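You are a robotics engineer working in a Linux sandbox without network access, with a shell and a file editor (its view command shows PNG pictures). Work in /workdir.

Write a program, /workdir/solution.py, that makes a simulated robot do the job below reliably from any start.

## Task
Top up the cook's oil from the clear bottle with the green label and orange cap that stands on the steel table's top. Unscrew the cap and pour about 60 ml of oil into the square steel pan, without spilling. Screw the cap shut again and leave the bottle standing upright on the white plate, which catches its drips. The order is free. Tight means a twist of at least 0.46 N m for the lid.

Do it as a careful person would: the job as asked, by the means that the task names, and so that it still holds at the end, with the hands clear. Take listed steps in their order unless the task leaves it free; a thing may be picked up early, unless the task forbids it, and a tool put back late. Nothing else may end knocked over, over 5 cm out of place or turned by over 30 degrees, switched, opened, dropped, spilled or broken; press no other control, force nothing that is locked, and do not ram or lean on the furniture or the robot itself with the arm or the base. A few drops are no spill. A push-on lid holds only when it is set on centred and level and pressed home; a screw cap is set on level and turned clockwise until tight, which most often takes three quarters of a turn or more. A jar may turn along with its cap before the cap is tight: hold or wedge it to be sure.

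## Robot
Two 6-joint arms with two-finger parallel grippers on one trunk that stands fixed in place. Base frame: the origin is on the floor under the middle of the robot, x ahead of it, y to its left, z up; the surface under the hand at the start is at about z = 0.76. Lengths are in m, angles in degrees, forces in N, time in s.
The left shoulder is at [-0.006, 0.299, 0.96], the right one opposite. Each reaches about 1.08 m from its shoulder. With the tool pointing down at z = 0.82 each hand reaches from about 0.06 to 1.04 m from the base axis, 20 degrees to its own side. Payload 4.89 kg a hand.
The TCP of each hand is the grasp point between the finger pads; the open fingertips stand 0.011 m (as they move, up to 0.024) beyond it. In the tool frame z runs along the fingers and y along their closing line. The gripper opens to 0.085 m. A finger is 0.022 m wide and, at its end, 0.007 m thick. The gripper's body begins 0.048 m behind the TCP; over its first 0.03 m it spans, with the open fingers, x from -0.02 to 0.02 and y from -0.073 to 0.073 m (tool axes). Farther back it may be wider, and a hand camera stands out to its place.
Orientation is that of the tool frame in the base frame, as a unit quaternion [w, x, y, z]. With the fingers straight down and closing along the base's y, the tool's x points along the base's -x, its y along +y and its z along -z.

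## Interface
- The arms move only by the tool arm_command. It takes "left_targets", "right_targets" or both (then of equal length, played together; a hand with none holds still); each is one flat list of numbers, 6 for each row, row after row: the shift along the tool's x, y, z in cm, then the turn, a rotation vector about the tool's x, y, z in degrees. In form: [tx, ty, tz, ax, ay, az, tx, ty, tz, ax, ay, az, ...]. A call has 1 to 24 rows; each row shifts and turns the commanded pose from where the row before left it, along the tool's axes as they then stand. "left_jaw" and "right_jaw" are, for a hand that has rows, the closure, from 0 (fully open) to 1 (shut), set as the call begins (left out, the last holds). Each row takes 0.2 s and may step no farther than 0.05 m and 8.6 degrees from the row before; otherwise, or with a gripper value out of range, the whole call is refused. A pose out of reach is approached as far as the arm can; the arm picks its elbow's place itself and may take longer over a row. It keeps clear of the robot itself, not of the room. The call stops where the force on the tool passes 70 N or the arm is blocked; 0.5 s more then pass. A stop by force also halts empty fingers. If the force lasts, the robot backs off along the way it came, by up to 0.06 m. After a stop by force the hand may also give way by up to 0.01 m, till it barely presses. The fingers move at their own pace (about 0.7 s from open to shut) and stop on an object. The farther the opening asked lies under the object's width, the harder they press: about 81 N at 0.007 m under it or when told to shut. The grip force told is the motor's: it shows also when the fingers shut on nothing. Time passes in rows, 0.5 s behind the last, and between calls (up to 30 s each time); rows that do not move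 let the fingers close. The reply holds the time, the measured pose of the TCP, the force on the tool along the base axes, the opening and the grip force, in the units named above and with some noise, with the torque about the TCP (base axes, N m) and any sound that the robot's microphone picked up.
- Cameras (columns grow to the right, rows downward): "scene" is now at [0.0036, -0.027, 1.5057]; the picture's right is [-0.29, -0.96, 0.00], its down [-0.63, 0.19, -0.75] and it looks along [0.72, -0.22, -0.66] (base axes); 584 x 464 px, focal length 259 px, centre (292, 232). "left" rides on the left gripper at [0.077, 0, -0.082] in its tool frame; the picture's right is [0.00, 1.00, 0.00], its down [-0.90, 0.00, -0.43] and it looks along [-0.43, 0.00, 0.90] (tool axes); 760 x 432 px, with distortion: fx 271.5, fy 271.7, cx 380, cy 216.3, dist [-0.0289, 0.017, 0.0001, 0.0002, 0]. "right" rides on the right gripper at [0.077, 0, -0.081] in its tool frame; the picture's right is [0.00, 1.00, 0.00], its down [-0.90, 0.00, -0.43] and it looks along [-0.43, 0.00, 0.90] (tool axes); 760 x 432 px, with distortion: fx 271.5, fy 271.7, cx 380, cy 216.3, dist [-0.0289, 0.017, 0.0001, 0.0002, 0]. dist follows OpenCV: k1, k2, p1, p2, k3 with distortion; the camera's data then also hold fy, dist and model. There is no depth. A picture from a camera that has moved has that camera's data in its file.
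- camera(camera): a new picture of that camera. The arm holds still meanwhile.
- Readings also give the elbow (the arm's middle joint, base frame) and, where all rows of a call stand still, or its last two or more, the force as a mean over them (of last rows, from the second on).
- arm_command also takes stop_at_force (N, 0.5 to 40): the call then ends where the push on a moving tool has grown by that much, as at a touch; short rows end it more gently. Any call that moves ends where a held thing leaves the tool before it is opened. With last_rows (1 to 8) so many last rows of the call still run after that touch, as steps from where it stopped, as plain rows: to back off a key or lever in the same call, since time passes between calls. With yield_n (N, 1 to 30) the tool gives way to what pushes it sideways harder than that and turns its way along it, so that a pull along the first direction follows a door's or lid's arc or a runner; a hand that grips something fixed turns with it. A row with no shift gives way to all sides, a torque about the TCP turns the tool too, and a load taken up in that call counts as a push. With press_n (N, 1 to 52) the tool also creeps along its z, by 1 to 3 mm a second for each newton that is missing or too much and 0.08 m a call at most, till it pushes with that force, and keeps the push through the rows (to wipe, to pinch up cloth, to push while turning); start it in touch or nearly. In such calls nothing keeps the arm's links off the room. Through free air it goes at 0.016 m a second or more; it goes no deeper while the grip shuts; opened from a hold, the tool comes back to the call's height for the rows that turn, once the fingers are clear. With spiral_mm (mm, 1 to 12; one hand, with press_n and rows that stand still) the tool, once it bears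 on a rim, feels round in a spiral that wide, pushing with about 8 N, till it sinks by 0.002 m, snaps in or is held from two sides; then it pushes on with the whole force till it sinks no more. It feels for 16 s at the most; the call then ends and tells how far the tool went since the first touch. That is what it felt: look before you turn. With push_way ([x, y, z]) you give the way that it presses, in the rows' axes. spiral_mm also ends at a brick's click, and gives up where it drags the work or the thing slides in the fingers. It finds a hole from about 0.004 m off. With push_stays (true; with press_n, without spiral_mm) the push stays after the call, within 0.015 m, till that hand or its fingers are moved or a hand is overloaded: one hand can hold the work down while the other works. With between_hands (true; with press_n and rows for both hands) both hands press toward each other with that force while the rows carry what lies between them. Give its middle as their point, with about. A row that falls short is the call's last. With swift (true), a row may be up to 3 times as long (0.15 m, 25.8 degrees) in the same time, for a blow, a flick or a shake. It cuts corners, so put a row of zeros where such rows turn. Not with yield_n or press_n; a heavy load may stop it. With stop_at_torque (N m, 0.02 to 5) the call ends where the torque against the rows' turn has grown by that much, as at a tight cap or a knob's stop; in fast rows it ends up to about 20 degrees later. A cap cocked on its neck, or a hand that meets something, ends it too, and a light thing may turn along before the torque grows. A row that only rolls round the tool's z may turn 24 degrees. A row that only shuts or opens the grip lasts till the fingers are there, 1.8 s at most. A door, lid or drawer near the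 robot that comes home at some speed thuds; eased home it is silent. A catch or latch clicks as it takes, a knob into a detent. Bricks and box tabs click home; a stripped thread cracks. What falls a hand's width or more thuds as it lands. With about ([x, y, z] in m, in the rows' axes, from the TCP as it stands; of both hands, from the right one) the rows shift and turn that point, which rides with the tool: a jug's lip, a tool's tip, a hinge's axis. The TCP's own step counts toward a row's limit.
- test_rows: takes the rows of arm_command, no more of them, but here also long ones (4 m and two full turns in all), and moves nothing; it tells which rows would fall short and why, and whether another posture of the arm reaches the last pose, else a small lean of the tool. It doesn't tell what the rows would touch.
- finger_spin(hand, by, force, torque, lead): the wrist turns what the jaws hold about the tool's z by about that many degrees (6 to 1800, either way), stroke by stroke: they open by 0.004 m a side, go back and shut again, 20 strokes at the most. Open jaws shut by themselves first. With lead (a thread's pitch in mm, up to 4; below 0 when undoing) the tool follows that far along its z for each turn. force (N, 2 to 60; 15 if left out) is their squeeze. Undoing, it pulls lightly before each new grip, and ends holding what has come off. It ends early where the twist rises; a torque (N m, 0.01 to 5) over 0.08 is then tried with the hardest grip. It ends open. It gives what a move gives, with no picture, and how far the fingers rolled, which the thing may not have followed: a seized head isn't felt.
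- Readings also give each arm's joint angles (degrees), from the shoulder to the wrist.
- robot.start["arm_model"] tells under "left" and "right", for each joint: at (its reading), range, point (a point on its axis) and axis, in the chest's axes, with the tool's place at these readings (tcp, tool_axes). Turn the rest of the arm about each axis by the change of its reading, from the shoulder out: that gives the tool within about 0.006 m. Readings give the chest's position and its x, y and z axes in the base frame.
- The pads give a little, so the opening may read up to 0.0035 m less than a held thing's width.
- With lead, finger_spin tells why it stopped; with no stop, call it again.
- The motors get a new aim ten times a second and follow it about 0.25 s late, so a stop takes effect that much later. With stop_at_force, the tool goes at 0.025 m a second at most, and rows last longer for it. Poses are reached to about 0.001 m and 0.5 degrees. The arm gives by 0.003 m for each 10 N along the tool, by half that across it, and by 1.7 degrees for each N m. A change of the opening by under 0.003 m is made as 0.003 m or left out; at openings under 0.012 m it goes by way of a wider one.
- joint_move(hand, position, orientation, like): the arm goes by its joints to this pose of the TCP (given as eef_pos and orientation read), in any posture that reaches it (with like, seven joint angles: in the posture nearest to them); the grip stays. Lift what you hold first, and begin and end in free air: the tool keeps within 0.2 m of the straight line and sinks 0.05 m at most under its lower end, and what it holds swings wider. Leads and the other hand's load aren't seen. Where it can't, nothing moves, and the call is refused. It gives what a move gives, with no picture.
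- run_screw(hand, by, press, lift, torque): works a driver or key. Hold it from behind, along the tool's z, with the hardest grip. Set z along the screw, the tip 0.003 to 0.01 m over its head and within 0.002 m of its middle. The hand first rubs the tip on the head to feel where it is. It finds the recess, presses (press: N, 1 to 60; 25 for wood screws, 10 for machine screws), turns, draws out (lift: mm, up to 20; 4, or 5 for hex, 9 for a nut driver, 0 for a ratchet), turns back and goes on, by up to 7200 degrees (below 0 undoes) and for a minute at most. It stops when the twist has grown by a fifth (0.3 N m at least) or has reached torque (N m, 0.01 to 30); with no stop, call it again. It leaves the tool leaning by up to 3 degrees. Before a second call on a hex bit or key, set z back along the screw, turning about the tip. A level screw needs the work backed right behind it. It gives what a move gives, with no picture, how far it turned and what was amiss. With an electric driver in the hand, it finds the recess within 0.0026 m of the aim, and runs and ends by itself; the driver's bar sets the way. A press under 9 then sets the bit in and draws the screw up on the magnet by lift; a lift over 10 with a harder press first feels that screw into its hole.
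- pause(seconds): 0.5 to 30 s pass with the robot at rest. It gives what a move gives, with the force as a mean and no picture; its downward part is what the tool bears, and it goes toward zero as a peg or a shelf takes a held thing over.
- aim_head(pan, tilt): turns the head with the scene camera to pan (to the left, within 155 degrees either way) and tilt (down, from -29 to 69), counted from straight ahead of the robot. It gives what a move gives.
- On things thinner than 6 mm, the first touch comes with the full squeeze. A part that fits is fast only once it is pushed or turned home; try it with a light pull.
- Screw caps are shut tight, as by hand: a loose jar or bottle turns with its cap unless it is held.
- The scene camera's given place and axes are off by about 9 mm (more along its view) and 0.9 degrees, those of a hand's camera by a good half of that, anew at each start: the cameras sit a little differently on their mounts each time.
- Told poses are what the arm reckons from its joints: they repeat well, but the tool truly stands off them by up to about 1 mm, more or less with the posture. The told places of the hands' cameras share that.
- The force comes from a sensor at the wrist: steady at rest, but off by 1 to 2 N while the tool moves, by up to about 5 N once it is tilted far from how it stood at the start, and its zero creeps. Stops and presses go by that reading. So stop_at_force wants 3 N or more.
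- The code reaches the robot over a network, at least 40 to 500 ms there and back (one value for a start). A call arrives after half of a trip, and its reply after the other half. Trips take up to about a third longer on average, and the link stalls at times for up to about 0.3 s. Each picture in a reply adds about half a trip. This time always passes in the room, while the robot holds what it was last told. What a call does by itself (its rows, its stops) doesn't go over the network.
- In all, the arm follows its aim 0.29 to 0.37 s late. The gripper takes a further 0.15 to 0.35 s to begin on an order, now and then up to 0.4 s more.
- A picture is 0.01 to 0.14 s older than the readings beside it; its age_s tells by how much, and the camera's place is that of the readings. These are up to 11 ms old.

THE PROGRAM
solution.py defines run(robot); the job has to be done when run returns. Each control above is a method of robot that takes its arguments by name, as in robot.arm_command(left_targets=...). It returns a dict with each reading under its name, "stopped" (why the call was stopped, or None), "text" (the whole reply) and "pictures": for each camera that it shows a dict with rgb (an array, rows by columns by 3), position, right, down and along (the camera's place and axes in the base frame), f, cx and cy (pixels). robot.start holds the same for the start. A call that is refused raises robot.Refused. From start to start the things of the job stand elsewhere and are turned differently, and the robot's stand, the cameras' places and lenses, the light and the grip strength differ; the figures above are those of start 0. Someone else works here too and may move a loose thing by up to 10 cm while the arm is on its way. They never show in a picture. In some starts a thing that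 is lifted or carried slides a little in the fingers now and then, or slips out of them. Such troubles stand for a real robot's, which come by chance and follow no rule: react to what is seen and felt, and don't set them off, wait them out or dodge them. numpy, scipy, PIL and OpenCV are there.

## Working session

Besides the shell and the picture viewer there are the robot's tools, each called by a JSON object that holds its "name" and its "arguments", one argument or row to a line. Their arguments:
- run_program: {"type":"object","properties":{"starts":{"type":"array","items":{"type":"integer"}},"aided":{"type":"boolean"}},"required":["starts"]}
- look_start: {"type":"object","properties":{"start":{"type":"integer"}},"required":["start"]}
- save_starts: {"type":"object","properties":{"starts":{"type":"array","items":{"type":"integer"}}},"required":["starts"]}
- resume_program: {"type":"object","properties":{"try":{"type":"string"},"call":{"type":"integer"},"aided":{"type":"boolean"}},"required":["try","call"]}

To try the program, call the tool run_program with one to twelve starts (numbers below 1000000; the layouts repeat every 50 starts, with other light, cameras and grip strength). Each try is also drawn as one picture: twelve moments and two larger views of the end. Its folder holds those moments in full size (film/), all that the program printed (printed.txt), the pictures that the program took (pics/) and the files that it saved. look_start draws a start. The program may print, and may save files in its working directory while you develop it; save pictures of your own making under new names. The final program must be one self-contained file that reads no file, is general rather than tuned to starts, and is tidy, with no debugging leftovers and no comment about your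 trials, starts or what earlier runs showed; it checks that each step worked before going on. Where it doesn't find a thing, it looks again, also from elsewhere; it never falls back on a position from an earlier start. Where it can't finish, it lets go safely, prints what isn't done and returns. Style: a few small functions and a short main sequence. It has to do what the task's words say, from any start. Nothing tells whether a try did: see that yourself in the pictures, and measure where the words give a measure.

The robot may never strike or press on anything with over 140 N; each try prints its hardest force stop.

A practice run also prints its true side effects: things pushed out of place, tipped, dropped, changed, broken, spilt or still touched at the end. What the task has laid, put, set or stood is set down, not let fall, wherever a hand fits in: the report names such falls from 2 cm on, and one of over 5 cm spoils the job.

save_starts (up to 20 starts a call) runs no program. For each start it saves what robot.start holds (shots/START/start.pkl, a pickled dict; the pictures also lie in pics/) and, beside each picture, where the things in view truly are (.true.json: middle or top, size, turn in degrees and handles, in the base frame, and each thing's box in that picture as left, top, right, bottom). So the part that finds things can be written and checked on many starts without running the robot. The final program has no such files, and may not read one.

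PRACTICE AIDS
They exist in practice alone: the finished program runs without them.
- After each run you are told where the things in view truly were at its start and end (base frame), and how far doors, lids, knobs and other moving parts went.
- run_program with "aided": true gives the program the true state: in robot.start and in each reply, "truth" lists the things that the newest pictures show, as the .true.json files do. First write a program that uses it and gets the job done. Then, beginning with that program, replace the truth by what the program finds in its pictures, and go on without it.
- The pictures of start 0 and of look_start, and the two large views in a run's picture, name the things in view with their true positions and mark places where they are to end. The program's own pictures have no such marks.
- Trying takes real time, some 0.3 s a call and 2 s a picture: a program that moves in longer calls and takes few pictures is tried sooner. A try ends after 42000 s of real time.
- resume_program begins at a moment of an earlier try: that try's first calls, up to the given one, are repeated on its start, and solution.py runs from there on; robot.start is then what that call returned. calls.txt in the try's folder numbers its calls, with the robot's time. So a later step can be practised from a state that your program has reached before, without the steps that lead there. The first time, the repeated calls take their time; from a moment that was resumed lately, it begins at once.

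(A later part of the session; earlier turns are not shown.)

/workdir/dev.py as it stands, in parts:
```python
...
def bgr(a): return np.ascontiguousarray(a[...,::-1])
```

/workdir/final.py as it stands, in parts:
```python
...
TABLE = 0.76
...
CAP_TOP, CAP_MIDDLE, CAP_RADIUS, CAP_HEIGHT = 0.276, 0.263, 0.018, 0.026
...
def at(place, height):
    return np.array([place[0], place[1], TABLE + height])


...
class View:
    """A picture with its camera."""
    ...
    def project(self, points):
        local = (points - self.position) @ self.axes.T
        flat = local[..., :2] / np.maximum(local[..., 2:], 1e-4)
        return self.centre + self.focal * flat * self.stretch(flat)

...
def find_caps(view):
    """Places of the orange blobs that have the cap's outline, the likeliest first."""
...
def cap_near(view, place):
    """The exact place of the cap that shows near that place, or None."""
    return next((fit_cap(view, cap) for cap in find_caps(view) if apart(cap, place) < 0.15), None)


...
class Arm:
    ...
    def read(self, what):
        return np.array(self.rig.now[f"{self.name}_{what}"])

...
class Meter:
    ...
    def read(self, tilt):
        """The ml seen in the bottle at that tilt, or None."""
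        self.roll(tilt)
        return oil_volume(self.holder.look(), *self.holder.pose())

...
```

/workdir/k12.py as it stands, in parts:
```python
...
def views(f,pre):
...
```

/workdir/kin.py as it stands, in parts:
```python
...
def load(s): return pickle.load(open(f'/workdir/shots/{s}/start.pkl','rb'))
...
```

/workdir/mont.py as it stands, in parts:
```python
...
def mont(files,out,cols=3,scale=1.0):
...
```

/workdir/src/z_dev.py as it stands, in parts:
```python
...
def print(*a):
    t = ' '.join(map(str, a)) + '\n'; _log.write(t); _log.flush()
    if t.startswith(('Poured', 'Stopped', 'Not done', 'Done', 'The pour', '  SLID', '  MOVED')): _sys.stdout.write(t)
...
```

```bash
cd /workdir && cat src/e_pour.py src/f_main.py src/z_dev.py; cat k12.py k14.py k13.py dev.py mont.py
```

```text
# ---------------------------------------------------------------- pouring

class Meter:
    """Doses the oil in short dips, measuring between them what is left in the lying bottle."""

    FIRST_TILT, ML_PER_DEGREE = 72.0, 45.7

    def __init__(self, holder):
        self.holder, self.tilt, self.full, self.poured = holder, self.FIRST_TILT, None, 0.0

    def done(self):
        return self.poured > DOSE - 2

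    def running_tilt(self, oil):
        """The tilt at which that many ml reach the lip."""
        return 102.5 - oil / self.ML_PER_DEGREE

    def roll(self, tilt, rests=0):
        count = int(abs(tilt - self.tilt) / 3) + 1
        self.holder.play(count * [0, 0, 0, 0, 0, self.holder.side * (tilt - self.tilt) / count] + rests * 6 * [0])
        self.tilt = tilt

    def read(self, tilt):
        """The ml seen in the bottle at that tilt, or None."""
        self.roll(tilt)
        return oil_volume(self.holder.look(), *self.holder.pose())

    def approach(self):
        """Lean on till the oil is near the lip; return roughly how much there is."""
        for tilt in np.arange(self.FIRST_TILT, 95, 2):
            oil = self.read(tilt)
            if oil is not None and tilt > self.running_tilt(oil) - 3.5:
                return oil
            if oil is None and tilt >= 80:
                break
        raise Trouble("the oil's level was not seen")

    def measure(self, most):
        """Update the ml poured, from tilts at which that many don't run yet."""
        readings = [self.read(self.running_tilt(most) - short) for short in np.linspace(1.2, 4.5, 8)]
        readings = sorted(oil for oil in readings if oil is not None)
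        if len(readings) < 4:
            raise Trouble("the oil's level was not seen")
        oil = np.mean(readings[1:-1])
        self.full = self.full or oil
        self.poured = self.full - oil

    def dose(self, pan_stays):
        """Dip a little deeper each time, till the dose is out or the pan is moved."""
        self.tilt = self.FIRST_TILT
        self.measure(self.approach())
        tilt, steepest = self.running_tilt(self.full - DOSE) + np.array([-0.8, 1.2])
        while not self.done() and tilt < steepest and pan_stays():
            self.roll(tilt, rests=int(np.clip((DOSE - self.poured) / 2 - 2, 0, 7)))
            self.measure(self.full - self.poured)
            tilt += max(0.4 * (DOSE - self.poured), 3) / self.ML_PER_DEGREE


def pour_pose(holder, pan, heading, tilt):
    """The hand's pose with the bottle leaning that far, its lip over the pan."""
    level = tool(heading, 0, True)
    lean = np.radians(tilt)
    lip = MOUTH_RADIUS * np.cos(lean) + (MOUTH - BODY_HOLD) * np.sin(lean)
    back = max(lip + 0.012, 0.2 - 0.04 * tilt / 60)
    return at(pan, POUR_HEIGHT) - back * holder.side * level[:, 1], level @ about_up(holder.side * tilt)


def way_to_pan(scene, holder):
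    """The stages that take the held bottle from the table to the pan and lean it there, each a list of poses."""
    spot, level = holder.pose()
    for heading in -holder.side * np.array([30, 20, 45, 10, 60, 0]):
        upright, *leaning = (pour_pose(holder, scene.pan, heading, tilt) for tilt in (0, 30, 55, Meter.FIRST_TILT, 90))
        if all(holder.reaches([tip], axes, flipped=True) for tip, axes in (upright, leaning[-1])):
            corner, lift = scene.route(holder, spot[:2], upright[0][:2])
            return ([(at(spot, BODY_HOLD + lift), level)],
                    [(at(corner, BODY_HOLD + lift), level), (at(upright[0], BODY_HOLD + lift), upright[1]), upright],
                    leaning[:-1])
    raise Trouble("the pan is out of reach")


def bear(holder, poses, tries=3):
    """Carry the open bottle through the poses; if it slips out while upright, take it up again."""
    for pose in poses:
        try:
            holder.go(*pose, step=0.015, turn=4)
        except Slipped:
            tip, axes = holder.pose()
            if axes[2, 0] < 0.99 or not tries:
                raise
            take_again(holder)
            bear(holder, [(tip, axes), pose], tries - 1)


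def serve(scene, meter, capper):
    """Take the open bottle to the pan, pour for as long as both stay in place, and bring the bottle back."""
    def pan_stays():
        pan = find(pan_score, [capper.look()], scene.pan)
        return pan is not None and apart(pan, scene.pan) < 0.018

    holder, passed = meter.holder, []
    for stage in way_to_pan(scene, holder):
        bear(holder, stage)
        passed += stage
        if hold_height(holder.look(), *holder.pose()) is None or not pan_stays():
            break
    else:
        try:
            meter.dose(pan_stays)
        except Slipped:
            raise
        except Trouble as trouble:
            print("The pouring was broken off:", trouble)
    bear(holder, passed[::-1])
    set_down(holder, TABLE + BODY_HOLD)


def pour(scene, holder, capper):
    """Pour while the capper watches the pan; return the ml poured."""
    meter = Meter(holder)
    for _ in range(5):
        scene.pan = watch(capper, pan_score, scene.pan)
        serve(scene, meter, capper)
        if meter.done():
            break
        take_again(holder)
    return meter.poured


# ---------------------------------------------------------------- the job

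def let_go(rig, place_for_cap):
    """Lower what a hand still holds till it is borne, the loose cap at that place, and take the hands away."""
    for arm in sorted(rig.arms, key=lambda arm: arm.pose()[0][2]):
        with contextlib.suppress(Trouble, rig.robot.Refused):
            if arm.holds() and place_for_cap is not None and arm.read("gripper_width") < 0.05:
                arm.park()
                arm.go(at(place_for_cap, 0.42), tool(arm.bearing(place_for_cap)))
            if arm.holds():
                arm.touch_down(TABLE)
            if arm.read("gripper_width") < 0.08 or arm.pose()[0][2] < TABLE + 0.3:
                arm.release(0.12)
        with contextlib.suppress(Trouble, rig.robot.Refused):
            arm.park()


def run(robot):
    rig, place_for_cap = Rig(robot), None
    undone = ["pouring the oil", "shutting the cap", "standing the bottle on the plate"]
    try:
        for arm in rig.arms:
            arm.calibrate()
        scene = Scene(rig)
        holder, capper = (rig.right, rig.left) if scene.plate[1] < scene.pan[1] else (rig.left, rig.right)
        heading = bring_to_work(rig, scene, holder, capper)
        hold_bottle(scene, holder, capper, heading)
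        place_for_cap = scene.free_place()
        seat = unscrew(capper)
        poured = pour(scene, holder, capper)
        print(f"Poured about {poured:.0f} ml.")
        if abs(poured - DOSE) < 15:
            undone.remove("pouring the oil")
        screw_on(holder, capper, seat)
        place_for_cap = None
        undone.remove("shutting the cap")
        holder.release(0.14)
        capper.park()
        holder.park()
        stand_on_plate(rig, scene, holder)
        undone.remove("standing the bottle on the plate")
    except (Trouble, robot.Refused) as trouble:
        print("Stopped:", trouble)
    let_go(rig, place_for_cap)
    print("Not done: " + ", ".join(undone) + "." if undone else "Done.")


import pickle as _pk, sys as _sys, traceback as _tb
np.set_printoptions(precision=4, suppress=True, linewidth=170)
_shots, _log = [], open('log.txt', 'w')
_real_run = run
def print(*a):
    t = ' '.join(map(str, a)) + '\n'; _log.write(t); _log.flush()
    if t.startswith(('Poured', 'Stopped', 'Not done', 'Done', 'The pour', '  SLID', '  MOVED')): _sys.stdout.write(t)
def _wrap(name, owner=None):
    f = getattr(owner, name) if owner else globals()[name]
    def g(*a, **k):
        r = f(*a, **k)
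        x = ''
        if name == 'read': x = f'aim {a[1]:.2f} tilt {np.degrees(np.arccos(a[0].holder.pose()[1][2, 0])):.2f} t {a[0].holder.rig.now["t"]}'
        if name == 'measure': x = f'full {a[0].full:.1f} poured {a[0].poured:.1f}'
        if name == 'roll': x = f'aim {a[1]:.2f} dip {np.degrees(np.arccos(a[0].holder.pose()[1][2, 0])):.2f}'
        if name == 'roll' and not k: return r
        if name == 'find': x = a[0].__name__
        if name == 'survey': x = (a[0].bottle, a[0].pan, a[0].plate, len(a[1]))
        if name == 'calibrate': x = a[0].eye
        if name == 'choose_carrier': print('=', name, r and (r[0].name, r[1]))
        else: print('=', name, r if not isinstance(r, float) else round(r, 4), x)
        return r
    setattr(owner, name, g) if owner else globals().__setitem__(name, g)
for _n in 'fit_pads cap_near find_ring find bottle_turn choose_work_spot choose_carrier set_down carry tighten take_again'.split(): _wrap(_n)
for _n in 'read measure approach roll'.split(): _wrap(_n, Meter)
_wrap('touch_down', Arm); _wrap('survey', Scene); _wrap('route', Scene); _wrap('calibrate', Arm)
_hh = hold_height
def hold_height(*a):
    r = _hh(*a)
    if _sys._getframe(1).f_code.co_name == 'serve': print('= hold', r)
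    return r
class _Spy:
    def __init__(s, r): s.r, s.start, s.Refused, s.now, s.n = r, r.start, r.Refused, r.start, 0; s.seen = {}
    def __getattr__(s, name):
        def f(**k):
            r = getattr(s.r, name)(**k); s.n += 1
            fr, who = _sys._getframe(1), []
            while fr and len(who) < 7:
                if fr.f_code.co_name not in ('call', 'look', 'follow', 'play', 'g', 'feel', 'go', 'shift', 'travel', '<listcomp>', '<lambda>', '<genexpr>'): who.append(fr.f_code.co_name)
                if fr.f_code.co_name == 'run': break
                fr = fr.f_back
            who = '<'.join(who[:3])
            if name == 'camera':
                c = k['camera']; p = dict(r['pictures'][c]); p['rgb'] = cv2.imencode('.png', p['rgb'])[1]
                T = [t for t in r.get('truth', []) if t['name'] in ('vegetable oil bottle', 'square steel pan', 'used plate') or t['name'] == 'lid' and t['size'][0] < 0.05]
                _shots.append((who, c, p, T, {a: b for a, b in s.now.items() if a not in ('pictures', 'truth', 'text', 'arm_model')}, s.n))
                print(f"  #{s.n} cam {c} {who} [{len(_shots)-1}]", *[f"{t['name'][-3:]}{t['centre']} {t.get('yaw')} {t.get('tilt')}" for t in T])
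            else:
                s.now = r; h = k.get('hand') or ('left' if 'left_targets' in k else 'right' if 'right_targets' in k else None)
                odd = [l for l in r['text'].split('\n') if not l.startswith(('t:', 'left_', 'right_', 'left joints allow', 'right joints allow', 'chest', 'head pan', 'stopped'))]
                if h: print(f"  #{s.n} {r['t']} {name[:3]} {h[0]} {who}", r[h + '_eef_pos'], 'F', r[h + '_force'], 'w', r[h + '_gripper_width'], r[h + '_grip_force'], (r['stopped'] or '')[:110], odd or '')
                else: print(f"  #{s.n} {r['t']} {name} {who}", r.get('left_mean force'), r.get('right_mean force'), odd or '')
            for t in r.get('truth', []) if name == 'camera' else []:
                if t['name'] == 'vegetable oil bottle' or t['name'] == 'lid' and t['size'][0] < 0.05:
                    for h in ('left', 'right'):
                        if 0.02 < s.now[h + '_gripper_width'] < 0.08 and (s.now[h + '_gripper_width'] < 0.05) == (t['name'] == 'lid'):
                            rel = (t['centre'] - np.array(s.now[h + '_eef_pos'])) @ Rotation.from_quat(np.roll(s.now[h + '_orientation'], -1)).as_matrix()
                            o = s.seen.setdefault(h, rel)
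                            if np.linalg.norm(o - rel) > 0.0035: print('  SLID', h, t['name'], o, rel); s.seen[h] = rel
            if name == 'finger_spin': s.seen.pop(k['hand'], None)
            for h in ('left', 'right'):
                if h + '_jaw' in k: s.seen.pop(h, None)
            for t in r.get('truth', []):
                if t['name'] in ('square steel pan', 'used plate'):
                    o = s.seen.setdefault(t['name'], t['centre'])
                    if np.linalg.norm(np.subtract(o, t['centre'])) > 0.004: print('  MOVED', t['name'], o, t['centre']); s.seen[t['name']] = t['centre']
            return r
        return f
def run(robot):
    try:
        _real_run(_Spy(robot))
    except Exception:
        print(_tb.format_exc()); _sys.stdout.write('FAILED ' + _tb.format_exc()[-200:])
    finally:
        _pk.dump(_shots, open('shots.pkl', 'wb'))
from k5 import *
def views(f,pre):
    L=loadshots(f'data/{f}.pkl'); txt=open(f'data/{f}.txt').read()
    eyes=dict(zip(('left','right'),[np.array(m.split(),float) for m in re.findall(r'= calibrate None \[(.*)\]',txt)]))
    out=[]
    for x in L:
        if x[0].startswith(pre) and x[1]!='scene':
            h=x[1]; x0=[y for y in L if y[1]==h][0]; ea=View(x0[2]).axes@pose(x0[4],h)[1]
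            v=View(x[2]); t,a=pose(x[4],h); v.position,v.axes=t+a@eyes[h],ea@a.T
            out.append((v,t,a,x))
    return out
if __name__=='__main__':
    for v,t,a,x in views('r18/73','sight_cap'):
        c=find_caps(v); print(v.position,c,[fit_cap(v,p) for p in c], fit_cap(v,np.array([1.014,-0.022])))
    ims=[]
    for f in ('r13/4','r13/5','r13/12'):
        V=views(f,'pan_stays'); ims+=[bgr(V[k][0].rgb) for k in (1,3)]
    mont(ims,'v/m.png',2,1)
    ims=[]
    for f in ['r18/%d'%s for s in (70,71,72,74,75,76,77)]+['r14/%d'%s for s in (50,51,53,58,64,65,66,67,68,69)]+['r13/4','r13/5','r13/12']:
        v,t,a,x=views(f,'read<measure')[1]
        height,across=np.meshgrid(np.arange(0.15,0.085,-0.00025),np.arange(-0.034,0.034,0.00025),indexing='ij')
        depth=(HALF_WIDTH**3.2-np.abs(across)**3.2)**(1/3.2)
        ims.append(bgr((255*(v.sample(v.rgb,t+np.dstack([height-BODY_HOLD,across,-depth])@a.T)/255.)**0.6).astype(np.uint8)))
    mont(ims,'v/m2.png',5,1)
from dev import *
import sys,time
exec(open('final.py').read())
from multiprocessing import Pool
D=pickle.load(open('data/caps.pkl','rb'))
def one(k):
    f,who,d,true=D[k]; v=View.__new__(View); v.__dict__=d
    c=[p for p in find_caps(v) if apart(p,true)<0.15]; r=cap_near(v,true+[0.01,-0.01])
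    way=(true-v.position[:2]); dist=np.linalg.norm(way); way/=dist
    return f,who[:9],dist,v.position[2]-TABLE-CAP_TOP,(c[0]-true)@way*1000 if c else None,None if r is None else (r-true)@np.array([way,[-way[1],way[0]]]).T*1000
R=Pool(8).map(one,range(len(D)))
for r in sorted(R,key=lambda r:r[3]):
    if r[3]<0.07 or r[5] is None or np.abs(r[5]).max()>6: print(r[0],r[1],'dist %.2f over %.3f'%r[2:4],None if r[4] is None else round(r[4],1),None if r[5] is None else r[5].round(1))
E=np.array([r[5] for r in R if r[5] is not None and r[1]=='sight_cap' and r[3]<0.18]); print(len(E),E.mean(0),E.std(0))
from k12 import *
import glob,os,pickle
out=[]
for f in sorted(glob.glob('data/r1[348]/*.pkl')):
    f=f[5:-4]
    for v,t,a,x in views(f,'sight_cap')+[y for y in views(f,'stand_on_plate')]:
        T=[q for q in x[3] if q['name']=='lid']
        if T: out.append((f,x[0],v.__dict__,np.array(T[0]['centre'][:2])))
pickle.dump(out,open('data/caps.pkl','wb')); print(len(out))
import numpy as np,cv2,pickle,json,glob
np.set_printoptions(precision=4,suppress=True,linewidth=170)
def loadshots(f):
    L=pickle.load(open(f,'rb'))
    for r in L: r[2]['rgb']=cv2.imdecode(r[2]['rgb'],1)
    return L
def start(s): return pickle.load(open(f'/workdir/shots/{s}/start.pkl','rb'))
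def truth(s):
    T={}
    for c in ['scene','left','right']:
        for t in json.load(open(f'/workdir/shots/{s}/pics/000_{c}.true.json'))['things']: T.setdefault(t['name'],t)
    return {k:np.array(T[n]['centre']+[T[n]['yaw']]) for k,n in (('bottle','vegetable oil bottle'),('pan','square steel pan'),('plate','used plate'))}
def bgr(a): return np.ascontiguousarray(a[...,::-1])
import sys,cv2,numpy as np
def mont(files,out,cols=3,scale=1.0):
    ims=[cv2.imread(f) if isinstance(f,str) else f for f in files]
    ims=[cv2.resize(i,None,fx=scale,fy=scale,interpolation=cv2.INTER_AREA if scale<1 else cv2.INTER_CUBIC) for i in ims]
    h=max(i.shape[0] for i in ims);w=max(i.shape[1] for i in ims)
    rows=(len(ims)+cols-1)//cols
    M=np.zeros((rows*h,cols*w,3),np.uint8)
    for k,i in enumerate(ims):
        M[k//cols*h:k//cols*h+i.shape[0],k%cols*w:k%cols*w+i.shape[1]]=i
    cv2.imwrite(out,M)
if __name__=='__main__':
    mont(sys.argv[4:],sys.argv[1],int(sys.argv[2]),float(sys.argv[3]))
```

```bash
cd /workdir && cat data/r20/55.txt | cut -c1-220 | tail -70; cat > k17.py <<'E'
from k12 import *
V=views('r20/55','sight_cap')
for v,t,a,x in V: print(x[0],x[1],v.position,find_caps(v),[(q['name'],q['centre']) for q in x[3]])
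mont([bgr(v.rgb) for v,*_ in V],'v/m.png',2,1)
E
python k17.py
```

```text
= survey None (array([ 0.7327, -0.015 ]), array([ 0.712, -0.272]), array([0.828, 0.24 ]), 7)
  #49 79.7 arm r park<hold_bottle<run [0.4498, -0.2995, 1.2603] F [0.6, 0.5, -0.5] w 0.0852 0.0  
  #50 81.7 arm l park<hold_bottle<run [0.4493, 0.3001, 1.2602] F [-0.1, -0.1, -0.1] w 0.0852 0.1  
  #51 85.6 joi l swing<hold_bottle<run [0.634, 0.0837, 1.1747] F [2.9, -1.4, -0.3] w 0.0852 0.1  
  #52 89.0 arm l hold_bottle<run [0.6347, 0.0842, 0.8749] F [2.6, -0.5, -0.4] w 0.0852 0.1  
  #53 92.2 arm r sight_cap<grip_cap<hold_bottle [0.733, -0.0162, 1.1349] F [0.1, -0.2, 0.0] w 0.0852 0.1  
  #54 cam right sight_cap<grip_cap<hold_bottle [19] tle[0.718, -0.014, 0.896] -30.0 0 pan[0.71, -0.276, 0.81] 56.0 0 ate[0.831, 0.243, 0.77] 19.0 0 lid[0.718, -0.014, 1.027] -30.0 0
= cap_near None 
  #55 94.4 arm r grip_cap<hold_bottle<run [0.7324, -0.0175, 1.1847] F [0.5, -0.4, -0.6] w 0.0852 0.0  
  #56 97.0 arm l park<survey_anew<grip_cap [0.6109, 0.0974, 1.1801] F [3.2, -0.9, -0.2] w 0.0852 0.1  
  #57 100.8 joi l swing<park<survey_anew [0.4501, 0.3004, 1.2604] F [0.1, -0.9, -0.6] w 0.0852 0.1  
  #58 104.0 arm r park<survey_anew<grip_cap [0.4508, -0.2981, 1.2622] F [0.2, -0.1, -1.0] w 0.0852 0.1  
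  #59 cam scene survey_anew<grip_cap<hold_bottle [20] tle[0.718, -0.014, 0.896] -30.0 0 pan[0.71, -0.276, 0.81] 56.0 0 ate[0.831, 0.243, 0.77] 19.0 0
  #60 cam left survey_anew<grip_cap<hold_bottle [21] tle[0.718, -0.014, 0.896] -30.0 0 pan[0.71, -0.276, 0.81] 56.0 0 ate[0.831, 0.243, 0.77] 19.0 0
  #61 cam right survey_anew<grip_cap<hold_bottle [22] tle[0.718, -0.014, 0.896] -30.0 0 pan[0.71, -0.276, 0.81] 56.0 0 ate[0.831, 0.243, 0.77] 19.0 0
  #62 107.2 arm l survey<survey_anew<grip_cap [0.4193, 0.2001, 1.2695] F [0.1, 0.0, -0.6] w 0.0852 0.0  
  #63 cam left survey<survey_anew<grip_cap [23] tle[0.718, -0.014, 0.896] -30.0 0 pan[0.71, -0.276, 0.81] 56.0 0 ate[0.831, 0.243, 0.77] 19.0 0 lid[0.718, -0.014, 1.027] -30.0 0
  #64 109.4 arm r survey<survey_anew<grip_cap [0.4203, -0.2006, 1.2696] F [0.8, 0.0, -0.3] w 0.0852 0.1  
  #65 cam right survey<survey_anew<grip_cap [24] tle[0.718, -0.014, 0.896] -30.0 0 pan[0.71, -0.276, 0.81] 56.0 0 ate[0.831, 0.243, 0.77] 19.0 0 lid[0.718, -0.014, 1.027] -30.0 0
  #66 111.5 arm l survey<survey_anew<grip_cap [0.5001, 0.2009, 1.2705] F [-0.6, -0.6, -1.1] w 0.0852 0.1  
  #67 cam left survey<survey_anew<grip_cap [25] tle[0.718, -0.014, 0.896] -30.0 0 pan[0.71, -0.276, 0.81] 56.0 0 ate[0.831, 0.243, 0.77] 19.0 0 lid[0.718, -0.014, 1.027] -30.0 0
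  #68 113.6 arm r survey<survey_anew<grip_cap [0.5, -0.1997, 1.2704] F [1.2, 0.4, -0.9] w 0.0852 0.1  
  #69 cam right survey<survey_anew<grip_cap [26] tle[0.718, -0.014, 0.896] -30.0 0 pan[0.71, -0.276, 0.81] 56.0 0 ate[0.831, 0.243, 0.77] 19.0 0 lid[0.718, -0.014, 1.027] -30.0 0
= find [ 0.712 -0.268] pan_score
= find [0.828 0.24 ] plate_score
= survey None (array([ 0.732 , -0.0124]), array([ 0.712, -0.268]), array([0.828, 0.24 ]), 7)
  #70 120.1 arm r sight_cap<grip_cap<hold_bottle [0.7316, -0.0116, 1.1366] F [-0.3, -0.5, -0.5] w 0.0852 0.0  
  #71 cam right sight_cap<grip_cap<hold_bottle [27] tle[0.718, -0.014, 0.896] -30.0 0 pan[0.71, -0.276, 0.81] 56.0 0 ate[0.831, 0.243, 0.77] 19.0 0 lid[0.718, -0.014, 1.027] -30.0 0
= cap_near None 
  #72 122.1 arm r grip_cap<hold_bottle<run [0.7305, -0.0122, 1.1853] F [-0.2, 0.0, -0.6] w 0.0852 0.1  
  #73 123.8 arm l park<survey_anew<grip_cap [0.4504, 0.2998, 1.2601] F [0.0, -0.9, -0.6] w 0.0852 0.0  
  #74 127.0 arm r park<survey_anew<grip_cap [0.4514, -0.2986, 1.264] F [0.4, 0.5, -0.2] w 0.0852 0.0  
  #75 cam scene survey_anew<grip_cap<hold_bottle [28] tle[0.718, -0.014, 0.896] -30.0 0 pan[0.71, -0.276, 0.81] 56.0 0 ate[0.831, 0.243, 0.77] 19.0 0
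  #76 cam left survey_anew<grip_cap<hold_bottle [29] tle[0.718, -0.014, 0.896] -30.0 0 pan[0.71, -0.276, 0.81] 56.0 0 ate[0.831, 0.243, 0.77] 19.0 0
  #77 cam right survey_anew<grip_cap<hold_bottle [30] tle[0.718, -0.014, 0.896] -30.0 0 pan[0.71, -0.276, 0.81] 56.0 0 ate[0.831, 0.243, 0.77] 19.0 0
  #78 130.3 arm l survey<survey_anew<grip_cap [0.4195, 0.2001, 1.2693] F [0.0, 0.3, -0.7] w 0.0852 0.1  
  #79 cam left survey<survey_anew<grip_cap [31] tle[0.718, -0.014, 0.896] -30.0 0 pan[0.71, -0.276, 0.81] 56.0 0 ate[0.831, 0.243, 0.77] 19.0 0 lid[0.718, -0.014, 1.027] -30.0 0
  #80 132.4 arm r survey<survey_anew<grip_cap [0.4204, -0.1997, 1.2712] F [0.9, 0.3, -0.7] w 0.0852 0.0  
  #81 cam right survey<survey_anew<grip_cap [32] tle[0.718, -0.014, 0.896] -30.0 0 pan[0.71, -0.276, 0.81] 56.0 0 ate[0.831, 0.243, 0.77] 19.0 0 lid[0.718, -0.014, 1.027] -30.0 0
  #82 134.6 arm l survey<survey_anew<grip_cap [0.5005, 0.1996, 1.2704] F [-0.9, -0.6, -1.3] w 0.0852 0.1  
  #83 cam left survey<survey_anew<grip_cap [33] tle[0.718, -0.014, 0.896] -30.0 0 pan[0.71, -0.276, 0.81] 56.0 0 ate[0.831, 0.243, 0.77] 19.0 0 lid[0.718, -0.014, 1.027] -30.0 0
  #84 136.7 arm r survey<survey_anew<grip_cap [0.5001, -0.2005, 1.2703] F [1.2, 1.1, -1.3] w 0.0852 0.0  
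  #85 cam right survey<survey_anew<grip_cap [34] tle[0.718, -0.014, 0.896] -30.0 0 pan[0.71, -0.276, 0.81] 56.0 0 ate[0.831, 0.243, 0.77] 19.0 0 lid[0.718, -0.014, 1.027] -30.0 0
= find [ 0.712 -0.268] pan_score
= find [0.828 0.24 ] plate_score
= survey None (array([ 0.7322, -0.0175]), array([ 0.712, -0.268]), array([0.828, 0.24 ]), 7)
  #86 143.2 arm r sight_cap<grip_cap<hold_bottle [0.7329, -0.0175, 1.1356] F [-0.7, 0.0, -0.4] w 0.0852 0.1  
  #87 cam right sight_cap<grip_cap<hold_bottle [35] tle[0.718, -0.014, 0.896] -30.0 0 pan[0.71, -0.276, 0.81] 56.0 0 ate[0.831, 0.243, 0.77] 19.0 0 lid[0.718, -0.014, 1.027] -30.0 0
= cap_near None 
  #88 145.1 arm r grip_cap<hold_bottle<run [0.7328, -0.0182, 1.1852] F [0.7, -0.2, -0.7] w 0.0852 0.0  
  #89 146.9 arm l park<survey_anew<grip_cap [0.4503, 0.2996, 1.2599] F [-0.2, -1.4, -0.2] w 0.0852 0.0  
  #90 150.2 arm r park<survey_anew<grip_cap [0.4517, -0.3006, 1.2614] F [0.9, 0.3, -0.6] w 0.0852 0.1  
  #91 cam scene survey_anew<grip_cap<hold_bottle [36] tle[0.718, -0.014, 0.896] -30.0 0 pan[0.71, -0.276, 0.81] 56.0 0 ate[0.831, 0.243, 0.77] 19.0 0
  #92 cam left survey_anew<grip_cap<hold_bottle [37] tle[0.718, -0.014, 0.896] -30.0 0 pan[0.71, -0.276, 0.81] 56.0 0 ate[0.831, 0.243, 0.77] 19.0 0
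  #93 cam right survey_anew<grip_cap<hold_bottle [38] tle[0.718, -0.014, 0.896] -30.0 0 pan[0.71, -0.276, 0.81] 56.0 0 ate[0.831, 0.243, 0.77] 19.0 0
  #94 153.4 arm l survey<survey_anew<grip_cap [0.4195, 0.2003, 1.2703] F [-0.5, -0.7, -0.3] w 0.0852 0.0  
  #95 cam left survey<survey_anew<grip_cap [39] tle[0.718, -0.014, 0.896] -30.0 0 pan[0.71, -0.276, 0.81] 56.0 0 ate[0.831, 0.243, 0.77] 19.0 0 lid[0.718, -0.014, 1.027] -30.0 0
  #96 155.5 arm r survey<survey_anew<grip_cap [0.4205, -0.2007, 1.2704] F [1.1, 0.3, -0.9] w 0.0852 0.0  
  #97 cam right survey<survey_anew<grip_cap [40] tle[0.718, -0.014, 0.896] -30.0 0 pan[0.71, -0.276, 0.81] 56.0 0 ate[0.831, 0.243, 0.77] 19.0 0 lid[0.718, -0.014, 1.027] -30.0 0
  #98 157.7 arm l survey<survey_anew<grip_cap [0.5005, 0.2, 1.2705] F [-0.6, -0.5, -0.6] w 0.0852 0.0  
  #99 cam left survey<survey_anew<grip_cap [41] tle[0.718, -0.014, 0.896] -30.0 0 pan[0.71, -0.276, 0.81] 56.0 0 ate[0.831, 0.243, 0.77] 19.0 0 lid[0.718, -0.014, 1.027] -30.0 0
  #100 159.8 arm r survey<survey_anew<grip_cap [0.4996, -0.2002, 1.2701] F [1.4, 0.5, -0.8] w 0.0852 0.0  
  #101 cam right survey<survey_anew<grip_cap [42] tle[0.718, -0.014, 0.896] -30.0 0 pan[0.71, -0.276, 0.81] 56.0 0 ate[0.831, 0.243, 0.77] 19.0 0 lid[0.718, -0.014, 1.027] -30.0 0
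= find [ 0.712 -0.268] pan_score
= find [0.832 0.24 ] plate_score
= survey None (array([ 0.7325, -0.0096]), array([ 0.712, -0.268]), array([0.832, 0.24 ]), 7)
Stopped: the cap could not be grasped
  #102 165.6 arm r park<let_go<run [0.451, -0.2998, 1.2609] F [0.3, 0.6, -0.3] w 0.0852 0.1  
  #103 167.4 arm l park<let_go<run [0.4496, 0.3, 1.2597] F [0.0, -1.0, -0.4] w 0.0852 0.1  
Not done: pouring the oil, shutting the cap, standing the bottle on the plate.
sight_cap<grip_cap<take_by_cap right [ 0.3866 -0.2404  1.2241] [array([ 0.4592, -0.1983]), array([ 0.4617, -0.3099])] [('vegetable oil bottle', [0.456, -0.199, 0.896]), ('square steel pan', [0.71, -0.276, 0.81]), ('used plate', [0.831, 0.243, 0.77]), ('lid', [0.456, -0.199, 1.027])]
sight_cap<grip_cap<take_by_cap right [ 0.3773 -0.2391  1.1996] [array([ 0.4598, -0.1977]), array([ 0.5796, -0.4168])] [('vegetable oil bottle', [0.456, -0.199, 0.896]), ('square steel pan', [0.71, -0.276, 0.81]), ('used plate', [0.831, 0.243, 0.77]), ('lid', [0.456, -0.199, 1.027])]
sight_cap<grip_cap<hold_bottle right [ 0.657  -0.0562  1.224 ] [] [('vegetable oil bottle', [0.718, -0.014, 0.896]), ('square steel pan', [0.71, -0.276, 0.81]), ('used plate', [0.831, 0.243, 0.77]), ('lid', [0.718, -0.014, 1.027])]
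sight_cap<grip_cap<hold_bottle right [ 0.6556 -0.0529  1.2251] [] [('vegetable oil bottle', [0.718, -0.014, 0.896]), ('square steel pan', [0.71, -0.276, 0.81]), ('used plate', [0.831, 0.243, 0.77]), ('lid', [0.718, -0.014, 1.027])]
sight_cap<grip_cap<hold_bottle right [ 0.6564 -0.0575  1.2243] [] [('vegetable oil bottle', [0.718, -0.014, 0.896]), ('square steel pan', [0.71, -0.276, 0.81]), ('used plate', [0.831, 0.243, 0.77]), ('lid', [0.718, -0.014, 1.027])]
```

View /workdir/v/m.png

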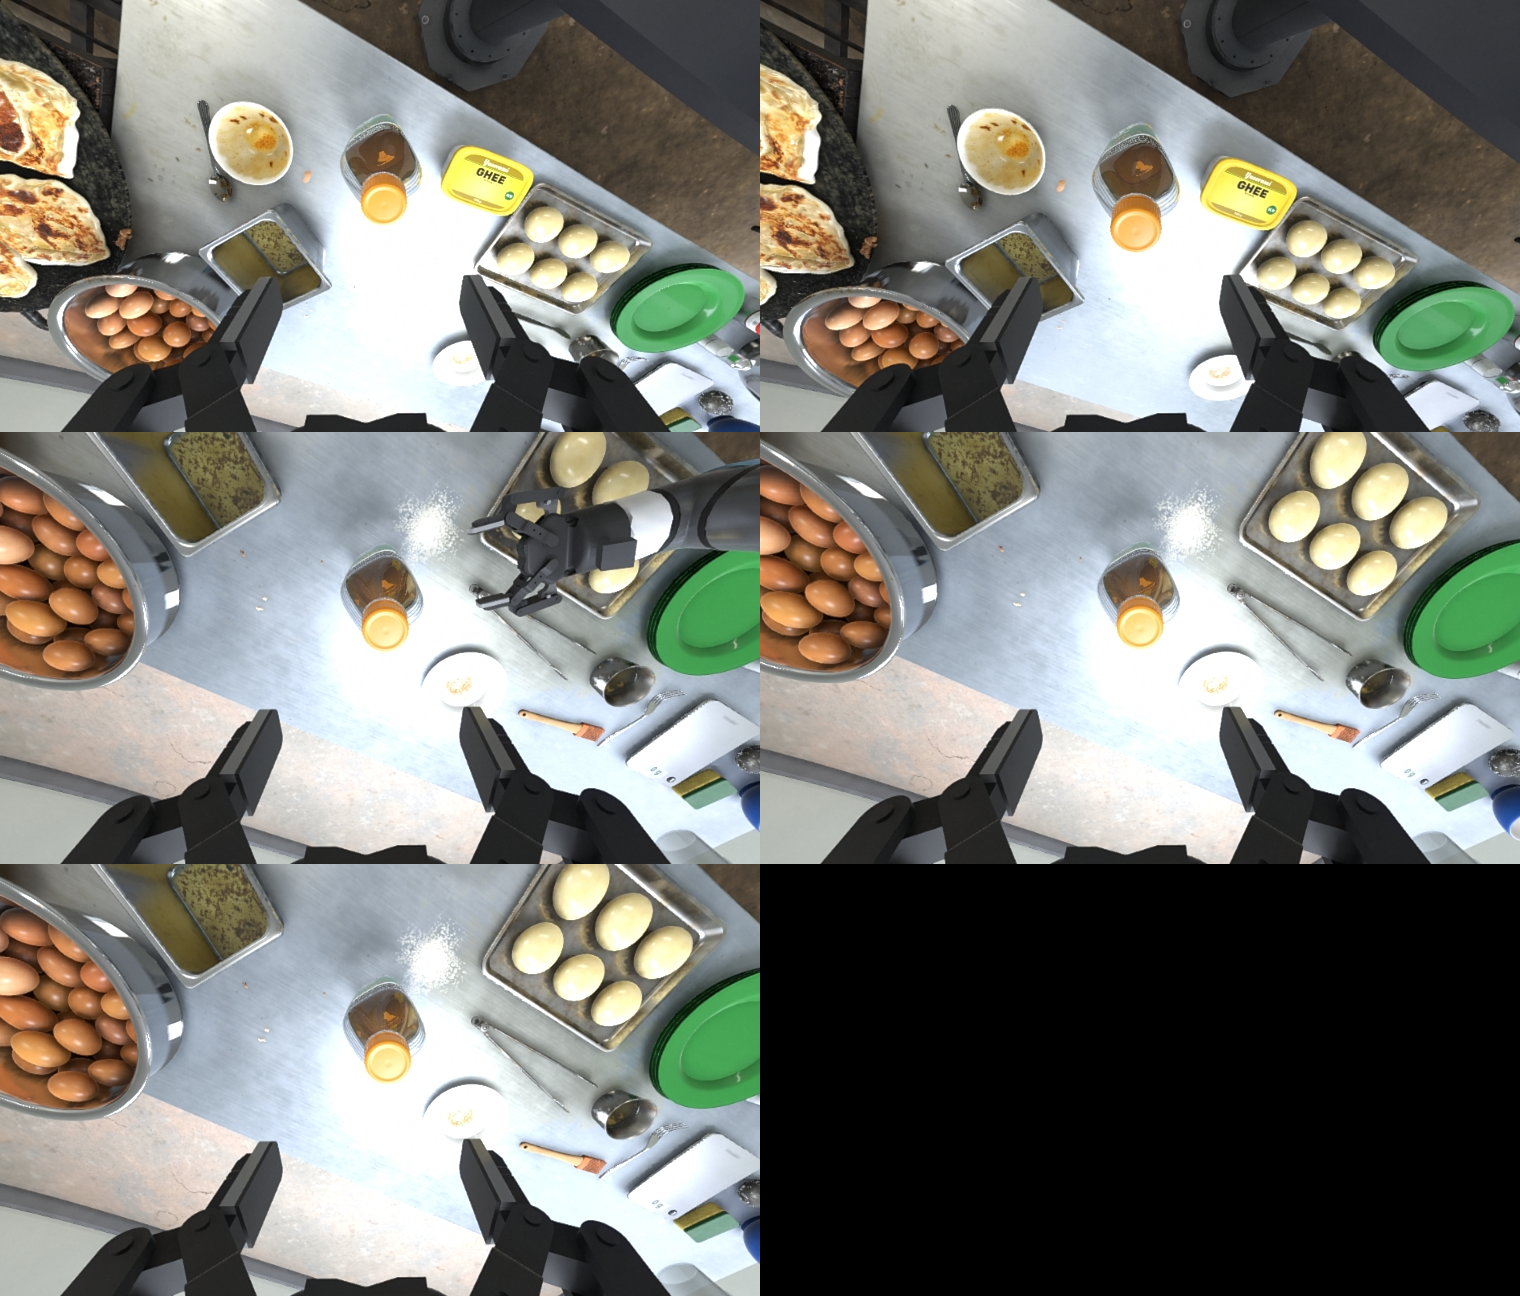

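```bash
cd /workdir && cat > k17.py <<'E'
from k12 import *
V=views('r20/55','sight_cap')
ims=[]
for v,t,a,x in V[1:4]:
    T=np.array([q['centre'] for q in x[3] if q['name']=='lid'][0]); px=v.project(at(T,CAP_TOP)).astype(int)
    hsv=cv2.cvtColor(cv2.GaussianBlur(v.rgb,(0,0),0.7),cv2.COLOR_RGB2HSV)
    print(px); 
    for dy in range(-40,30,4): print(dy,v.rgb[px[1]+dy,px[0]],hsv[px[1]+dy,px[0]])
    ims.append(bgr(v.rgb[px[1]-70:px[1]+40,px[0]-55:px[0]+55]))
mont(ims,'v/m.png',3,4)
E
python k17.py
```

```text
[376 230]
-40 [93 71 50] [ 15 116  92]
-36 [198 175 155] [ 14  67 184]
-32 [174 110  41] [ 15 198 170]
-28 [170 108  42] [ 16 192 171]
-24 [178 110  35] [ 16 204 179]
-20 [240 167  64] [ 17 182 241]
-16 [255 223 147] [ 21 114 255]
-12 [254 194 102] [ 18 152 254]
-8 [255 199 111] [ 18 144 255]
-4 [253 203 121] [ 19 133 254]
0 [255 211 134] [ 19 122 255]
4 [251 197 115] [ 18 137 252]
8 [255 214 143] [ 19 112 255]
12 [255 221 155] [ 20 100 255]
16 [255 215 141] [ 19 117 254]
20 [255 210 131] [ 19 125 252]
24 [255 254 249] [ 26   7 255]
28 [255 255 255] [  0   0 255]
[385 198]
-40 [113  77  43] [ 15 157 117]
-36 [118  81  45] [ 15 147 123]
-32 [188 169 154] [ 13  57 183]
-28 [194 131  70] [ 15 162 194]
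-24 [194 131  68] [ 15 168 194]
-20 [244 178  76] [ 18 171 242]
-16 [255 254 187] [ 28  74 255]
-12 [254 219 131] [ 21 122 254]
-8 [253 223 140] [ 22 114 254]
-4 [255 232 159] [ 23  96 255]
0 [255 239 168] [ 24  88 255]
4 [253 227 152] [ 23 100 253]
8 [255 245 180] [ 26  75 255]
12 [254 248 190] [ 27  65 255]
16 [253 218 140] [ 21 111 251]
20 [255 246 183] [ 25  72 255]
24 [254 255 255] [ 60   1 255]
28 [255 255 255] [  0   0 255]
[380 195]
-40 [116  84  56] [ 14 133 117]
-36 [135  98  65] [ 14 130 133]
-32 [192 179 168] [ 14  44 179]
-28 [183 119  55] [ 15 172 185]
-24 [196 133  75] [ 14 161 195]
-20 [245 174  68] [ 18 181 241]
-16 [255 255 185] [ 29  74 255]
-12 [254 218 127] [ 22 126 253]
-8 [255 224 136] [ 22 118 255]
-4 [253 230 150] [ 23 103 254]
0 [255 238 164] [ 24  92 255]
4 [251 223 142] [ 23 108 252]
8 [255 245 177] [ 26  79 255]
12 [255 250 187] [ 27  68 255]
16 [255 229 149] [ 23 107 253]
20 [255 248 175] [ 25  84 254]
24 [254 254 253] [ 45   2 255]
28 [255 255 255] [  0   0 255]
```

View /workdir/v/m.png

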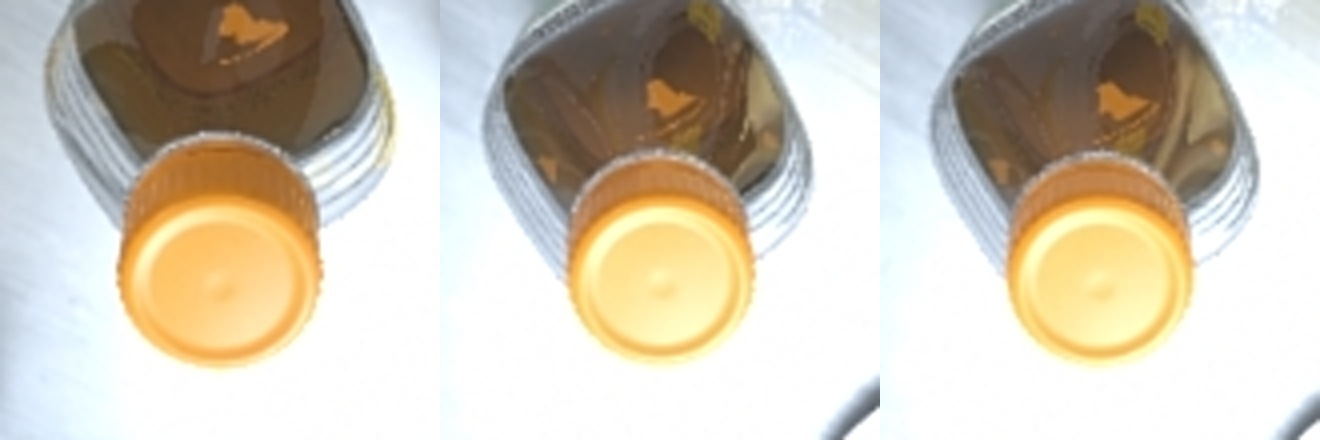

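```bash
cd /workdir && cp -r src old/src_v5 && ls data/* | head -120 | tr '\n' ' '; sed -i 's#data/r1\[348\]/\*.pkl#data/r[12]*/*.pkl#' k13.py; cat k5.py; cat build.sh; ls shots | tr '\n' ' '
```

```text
data/caps.pkl data/labels.pkl data/lv.pkl data/lv2.pkl data/strips.pkl data/survey_0.pkl data/survey_1.pkl data/survey_10.pkl data/survey_13.pkl data/survey_15.pkl data/survey_18.pkl data/survey_23.pkl data/survey_25.pkl data/survey_29.pkl data/survey_3.pkl data/survey_5.pkl data/survey_8.pkl  data/r10: 0.pkl 0.txt 1.pkl 1.txt 10.pkl 10.txt 3.pkl 3.txt 5.pkl 5.txt 8.pkl 8.txt  data/r11: 10.pkl 10.txt 3.pkl 3.txt 5.pkl 5.txt rec10.pkl rec3.pkl rec5.pkl  data/r12: 11.pkl 11.txt 12.pkl 12.txt 13.pkl 13.txt 2.pkl 2.txt 4.pkl 4.txt 6.pkl 6.txt 7.pkl 7.txt 9.pkl 9.txt  data/r13: 12.pkl 12.txt 4.pkl 4.txt 5.pkl 5.txt  data/r14: 50.pkl 50.txt 51.pkl 51.txt 53.pkl 53.txt 58.pkl 58.txt 64.pkl 64.txt 65.pkl 65.txt 66.pkl 66.txt 67.pkl 67.txt 68.pkl 68.txt 69.pkl 69.txt  data/r18: 70.pkl 70.txt 71.pkl 71.txt 72.pkl 72.txt 73.pkl 73.txt 74.pkl 74.txt 75.pkl 75.txt 76.pkl 76.txt 77.pkl 77.txt  data/r19: 50.pkl 50.txt 58.pkl 58.txt 73.pkl 73.txt 74.pkl 74.txt 75.pkl 75.txt from dev import *
from mont import mont
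import re
exec(open('final.py').read())
def pose(now,h): return np.array(now[h+'_eef_pos']),Rotation.from_quat(np.roll(now[h+'_orientation'],-1)).as_matrix()
def reads(f):
    s=int(f.split('/')[1]); L=loadshots(f'data/{f}.pkl'); txt=open(f'data/{f}.txt').read()
    eyes=dict(zip(('left','right'),[np.array(m.split(),float) for m in re.findall(r'= calibrate None \[(.*)\]',txt)]))
    out=[]
    for x in L:
        if x[0].startswith('read<'):
            h=x[1]; x0=[y for y in L if y[1]==h][0]; ea=View(x0[2]).axes@pose(x0[4],h)[1]
            v=View(x[2]); t,a=pose(x[4],h); v.position,v.axes=t+a@eyes[h],ea@a.T
            out.append((x[0].split('<')[1],v,t,a,x))
    return out
def unwrap(v,t,a,lo=0.13,hi=0.235):
    height,lev=np.meshgrid(np.arange(hi,lo,-0.0004),np.arange(-0.005,0.022,0.0001),indexing='ij')
    across=(lev-(height-BODY_HOLD)*a[2,0]+0.038*a[2,2])/a[2,1]
    half=np.interp(height,[0.19,0.2,0.24],[0.038,0.0355,0.016]); depth=np.maximum(half**3.2-np.abs(across)**3.2,0)**(1/3.2)
    return v.sample(v.rgb,t+np.dstack([height-BODY_HOLD,across,-depth])@a.T)
if __name__=='__main__':
    ims=[]
    for f in ('r14/66','r14/58','r14/53','r13/12'):
        R=[r for r in reads(f) if r[0]=='measure']
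        for k,v,t,a,x in R[1:4]+R[-3:]:
            o=bgr((255*(unwrap(v,t,a)/255.)**0.6).astype(np.uint8)); l=oil_level(v,t,a)
            c=int((l+0.005)/0.0001); o[:12,c]=o[-12:,c]=(0,255,0); ims.append(o)
    mont(ims,'v/m.png',6,1)
#!/bin/bash
cd /workdir; cat src/[a-f]_*.py > final.py
if [ "$1" = final ]; then cp final.py solution.py; else cat final.py src/z_dev.py $2 > solution.py; fi
python3 -m py_compile solution.py
0 1 10 11 12 13 14 15 16 17 18 19 2 20 21 22 23 24 25 26 27 28 29 3 4 5 6 7 8 9 
```

```bash
cd /workdir && ls data/r20; sed -i 's#sorted(glob.glob(.data/r\[12\]\*/\*.pkl.))#sorted(glob.glob("data/r1[3489]/*.pkl")+glob.glob("data/r2*/*.pkl"))#' k13.py && cat k13.py && python k13.py
cat > k18.py <<'E'
# cap_near under changed exposure
from dev import *
import sys,time
exec(open('final.py').read())
from multiprocessing import Pool
D=[d for d in pickle.load(open('data/caps.pkl','rb')) if d[1].startswith('sight')]
def expose(rgb,g): return np.clip(rgb.astype(np.float32)*g,0,255).astype(np.uint8)
def one(a):
    k,g=a
    f,who,d,true=D[k]; v=View.__new__(View); v.__dict__=dict(d); v.rgb=expose(v.rgb,g)
    r=cap_near(v,true+[0.01,-0.01])
    way=(true-v.position[:2]); dist=np.linalg.norm(way); way/=dist
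    return f,who[:9],dist,v.position[2]-TABLE-CAP_TOP,None if r is None else (r-true)@np.array([way,[-way[1],way[0]]]).T*1000
P=Pool(2)
for g in map(float,sys.argv[1:]):
    R=P.map(one,[(k,g) for k in range(len(D))])
    bad=[(k,r[0],None if r[4] is None else r[4].round(1)) for k,r in enumerate(R) if r[4] is None or np.abs(r[4]).max()>8]
    E=np.array([r[4] for r in R if r[4] is not None and r[3]<0.18 and np.abs(r[4]).max()<8]); print(g,len(R),'bad',len(bad),E.mean(0),E.std(0),bad[:12])
E
time python k18.py 1 1.2 0.75
```

```text
55.pkl
55.txt
68.pkl
68.txt
74.pkl
74.txt
76.pkl
76.txt
79.pkl
79.txt
from k12 import *
import glob,os,pickle
out=[]
for f in sorted(glob.glob("data/r1[3489]/*.pkl")+glob.glob("data/r2*/*.pkl")):
    f=f[5:-4]
    for v,t,a,x in views(f,'sight_cap')+[y for y in views(f,'stand_on_plate')]:
        T=[q for q in x[3] if q['name']=='lid']
        if T: out.append((f,x[0],v.__dict__,np.array(T[0]['centre'][:2])))
pickle.dump(out,open('data/caps.pkl','wb')); print(len(out))
211
1.0 183 bad 4 [-0.1661  0.1517] [1.7259 0.8268] [(43, 'r14/64', array([11.7,  1.5])), (156, 'r20/55', None), (157, 'r20/55', None), (158, 'r20/55', None)]
1.2 183 bad 16 [-0.1768  0.0729] [1.7736 0.8647] [(43, 'r14/64', array([11.8,  1.5])), (54, 'r14/66', None), (56, 'r14/66', None), (68, 'r14/68', None), (69, 'r14/68', None), (86, 'r18/71', None), (87, 'r18/71', None), (116, 'r18/77', None), (122, 'r19/50', None), (154, 'r20/55', array([-45.2, -83.3])), (155, 'r20/55', array([-48.9, -86.5])), (156, 'r20/55', None)]
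0.75 183 bad 20 [-0.2136  0.1582] [1.6418 0.8339] [(13, 'r13/5', None), (14, 'r13/5', None), (15, 'r13/5', None), (38, 'r14/58', None), (39, 'r14/58', None), (43, 'r14/64', array([12.7,  1.5])), (68, 'r14/68', None), (69, 'r14/68', None), (105, 'r18/75', array([30.7, -3.5])), (127, 'r19/58', None), (128, 'r19/58', None), (129, 'r19/58', None)]
real	0m15.722s
user	0m24.812s
sys	0m1.451s
```

```bash
cd /workdir && cat > k19.py <<'E'
from dev import *
from mont import mont
import sys
exec(open('final.py').read())
D=[d for d in pickle.load(open('data/caps.pkl','rb')) if d[1].startswith('sight')]
ims=[]
for k in map(int,sys.argv[1:]):
    f,who,d,true=D[k]; v=View.__new__(View); v.__dict__=dict(d)
    px=v.project(at(true,CAP_MIDDLE)).astype(int)
    im=cv2.copyMakeBorder(v.rgb,80,80,80,80,cv2.BORDER_CONSTANT)[px[1]:px[1]+160,px[0]:px[0]+160]
    hsv=cv2.cvtColor(cv2.GaussianBlur(v.rgb,(0,0),0.7),cv2.COLOR_RGB2HSV)
    print(k,f,[hsv[px[1]+dy,px[0]].tolist() for dy in range(-20,21,8)])
    ims.append(bgr(im))
mont(ims,'v/m.png',5,1.8)
E
python k19.py 13 15 38 43 68 105 127 54 86 116 122 154 156 0 60
```

```text
13 r13/5 [[14, 200, 130], [16, 199, 191], [15, 180, 212], [15, 171, 218], [15, 170, 217], [14, 148, 225]]
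15 r13/5 [[14, 179, 145], [16, 172, 227], [15, 140, 236], [14, 126, 241], [15, 131, 237], [14, 111, 244]]
38 r14/58 [[14, 179, 151], [16, 122, 255], [15, 161, 243], [15, 131, 248], [15, 132, 246], [15, 114, 252]]
43 r14/64 [[17, 192, 149], [16, 157, 133], [18, 215, 172], [18, 216, 171], [18, 211, 180], [16, 155, 204]]
68 r14/68 [[14, 161, 171], [22, 78, 255], [17, 151, 255], [17, 119, 255], [17, 116, 255], [17, 100, 255]]
105 r18/75 [[16, 213, 129], [16, 213, 141], [16, 226, 131], [16, 226, 134], [15, 208, 146], [15, 199, 172]]
127 r19/58 [[14, 198, 130], [15, 167, 201], [15, 181, 199], [15, 171, 203], [15, 172, 199], [15, 151, 206]]
54 r14/66 [[17, 208, 201], [17, 209, 212], [17, 195, 253], [17, 172, 254], [17, 157, 255], [17, 153, 253]]
86 r18/71 [[16, 185, 209], [20, 204, 255], [20, 206, 253], [20, 206, 254], [20, 201, 254], [20, 201, 254]]
116 r18/77 [[16, 183, 216], [18, 207, 249], [18, 203, 254], [18, 206, 252], [18, 206, 253], [18, 209, 252]]
122 r19/50 [[16, 180, 231], [18, 204, 249], [18, 197, 253], [18, 200, 254], [18, 197, 254], [18, 196, 255]]
154 r20/55 [[15, 184, 193], [21, 148, 251], [21, 161, 255], [23, 132, 255], [22, 133, 255], [23, 111, 255]]
156 r20/55 [[14, 155, 193], [26, 91, 254], [22, 120, 255], [26, 81, 255], [25, 83, 255], [28, 65, 255]]
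0 r13/12 [[15, 222, 185], [16, 222, 214], [16, 211, 253], [15, 187, 255], [15, 183, 255], [15, 173, 255]]
60 r14/67 [[17, 146, 122], [17, 211, 184], [17, 207, 192], [17, 206, 187], [17, 205, 182], [16, 203, 183]]
```

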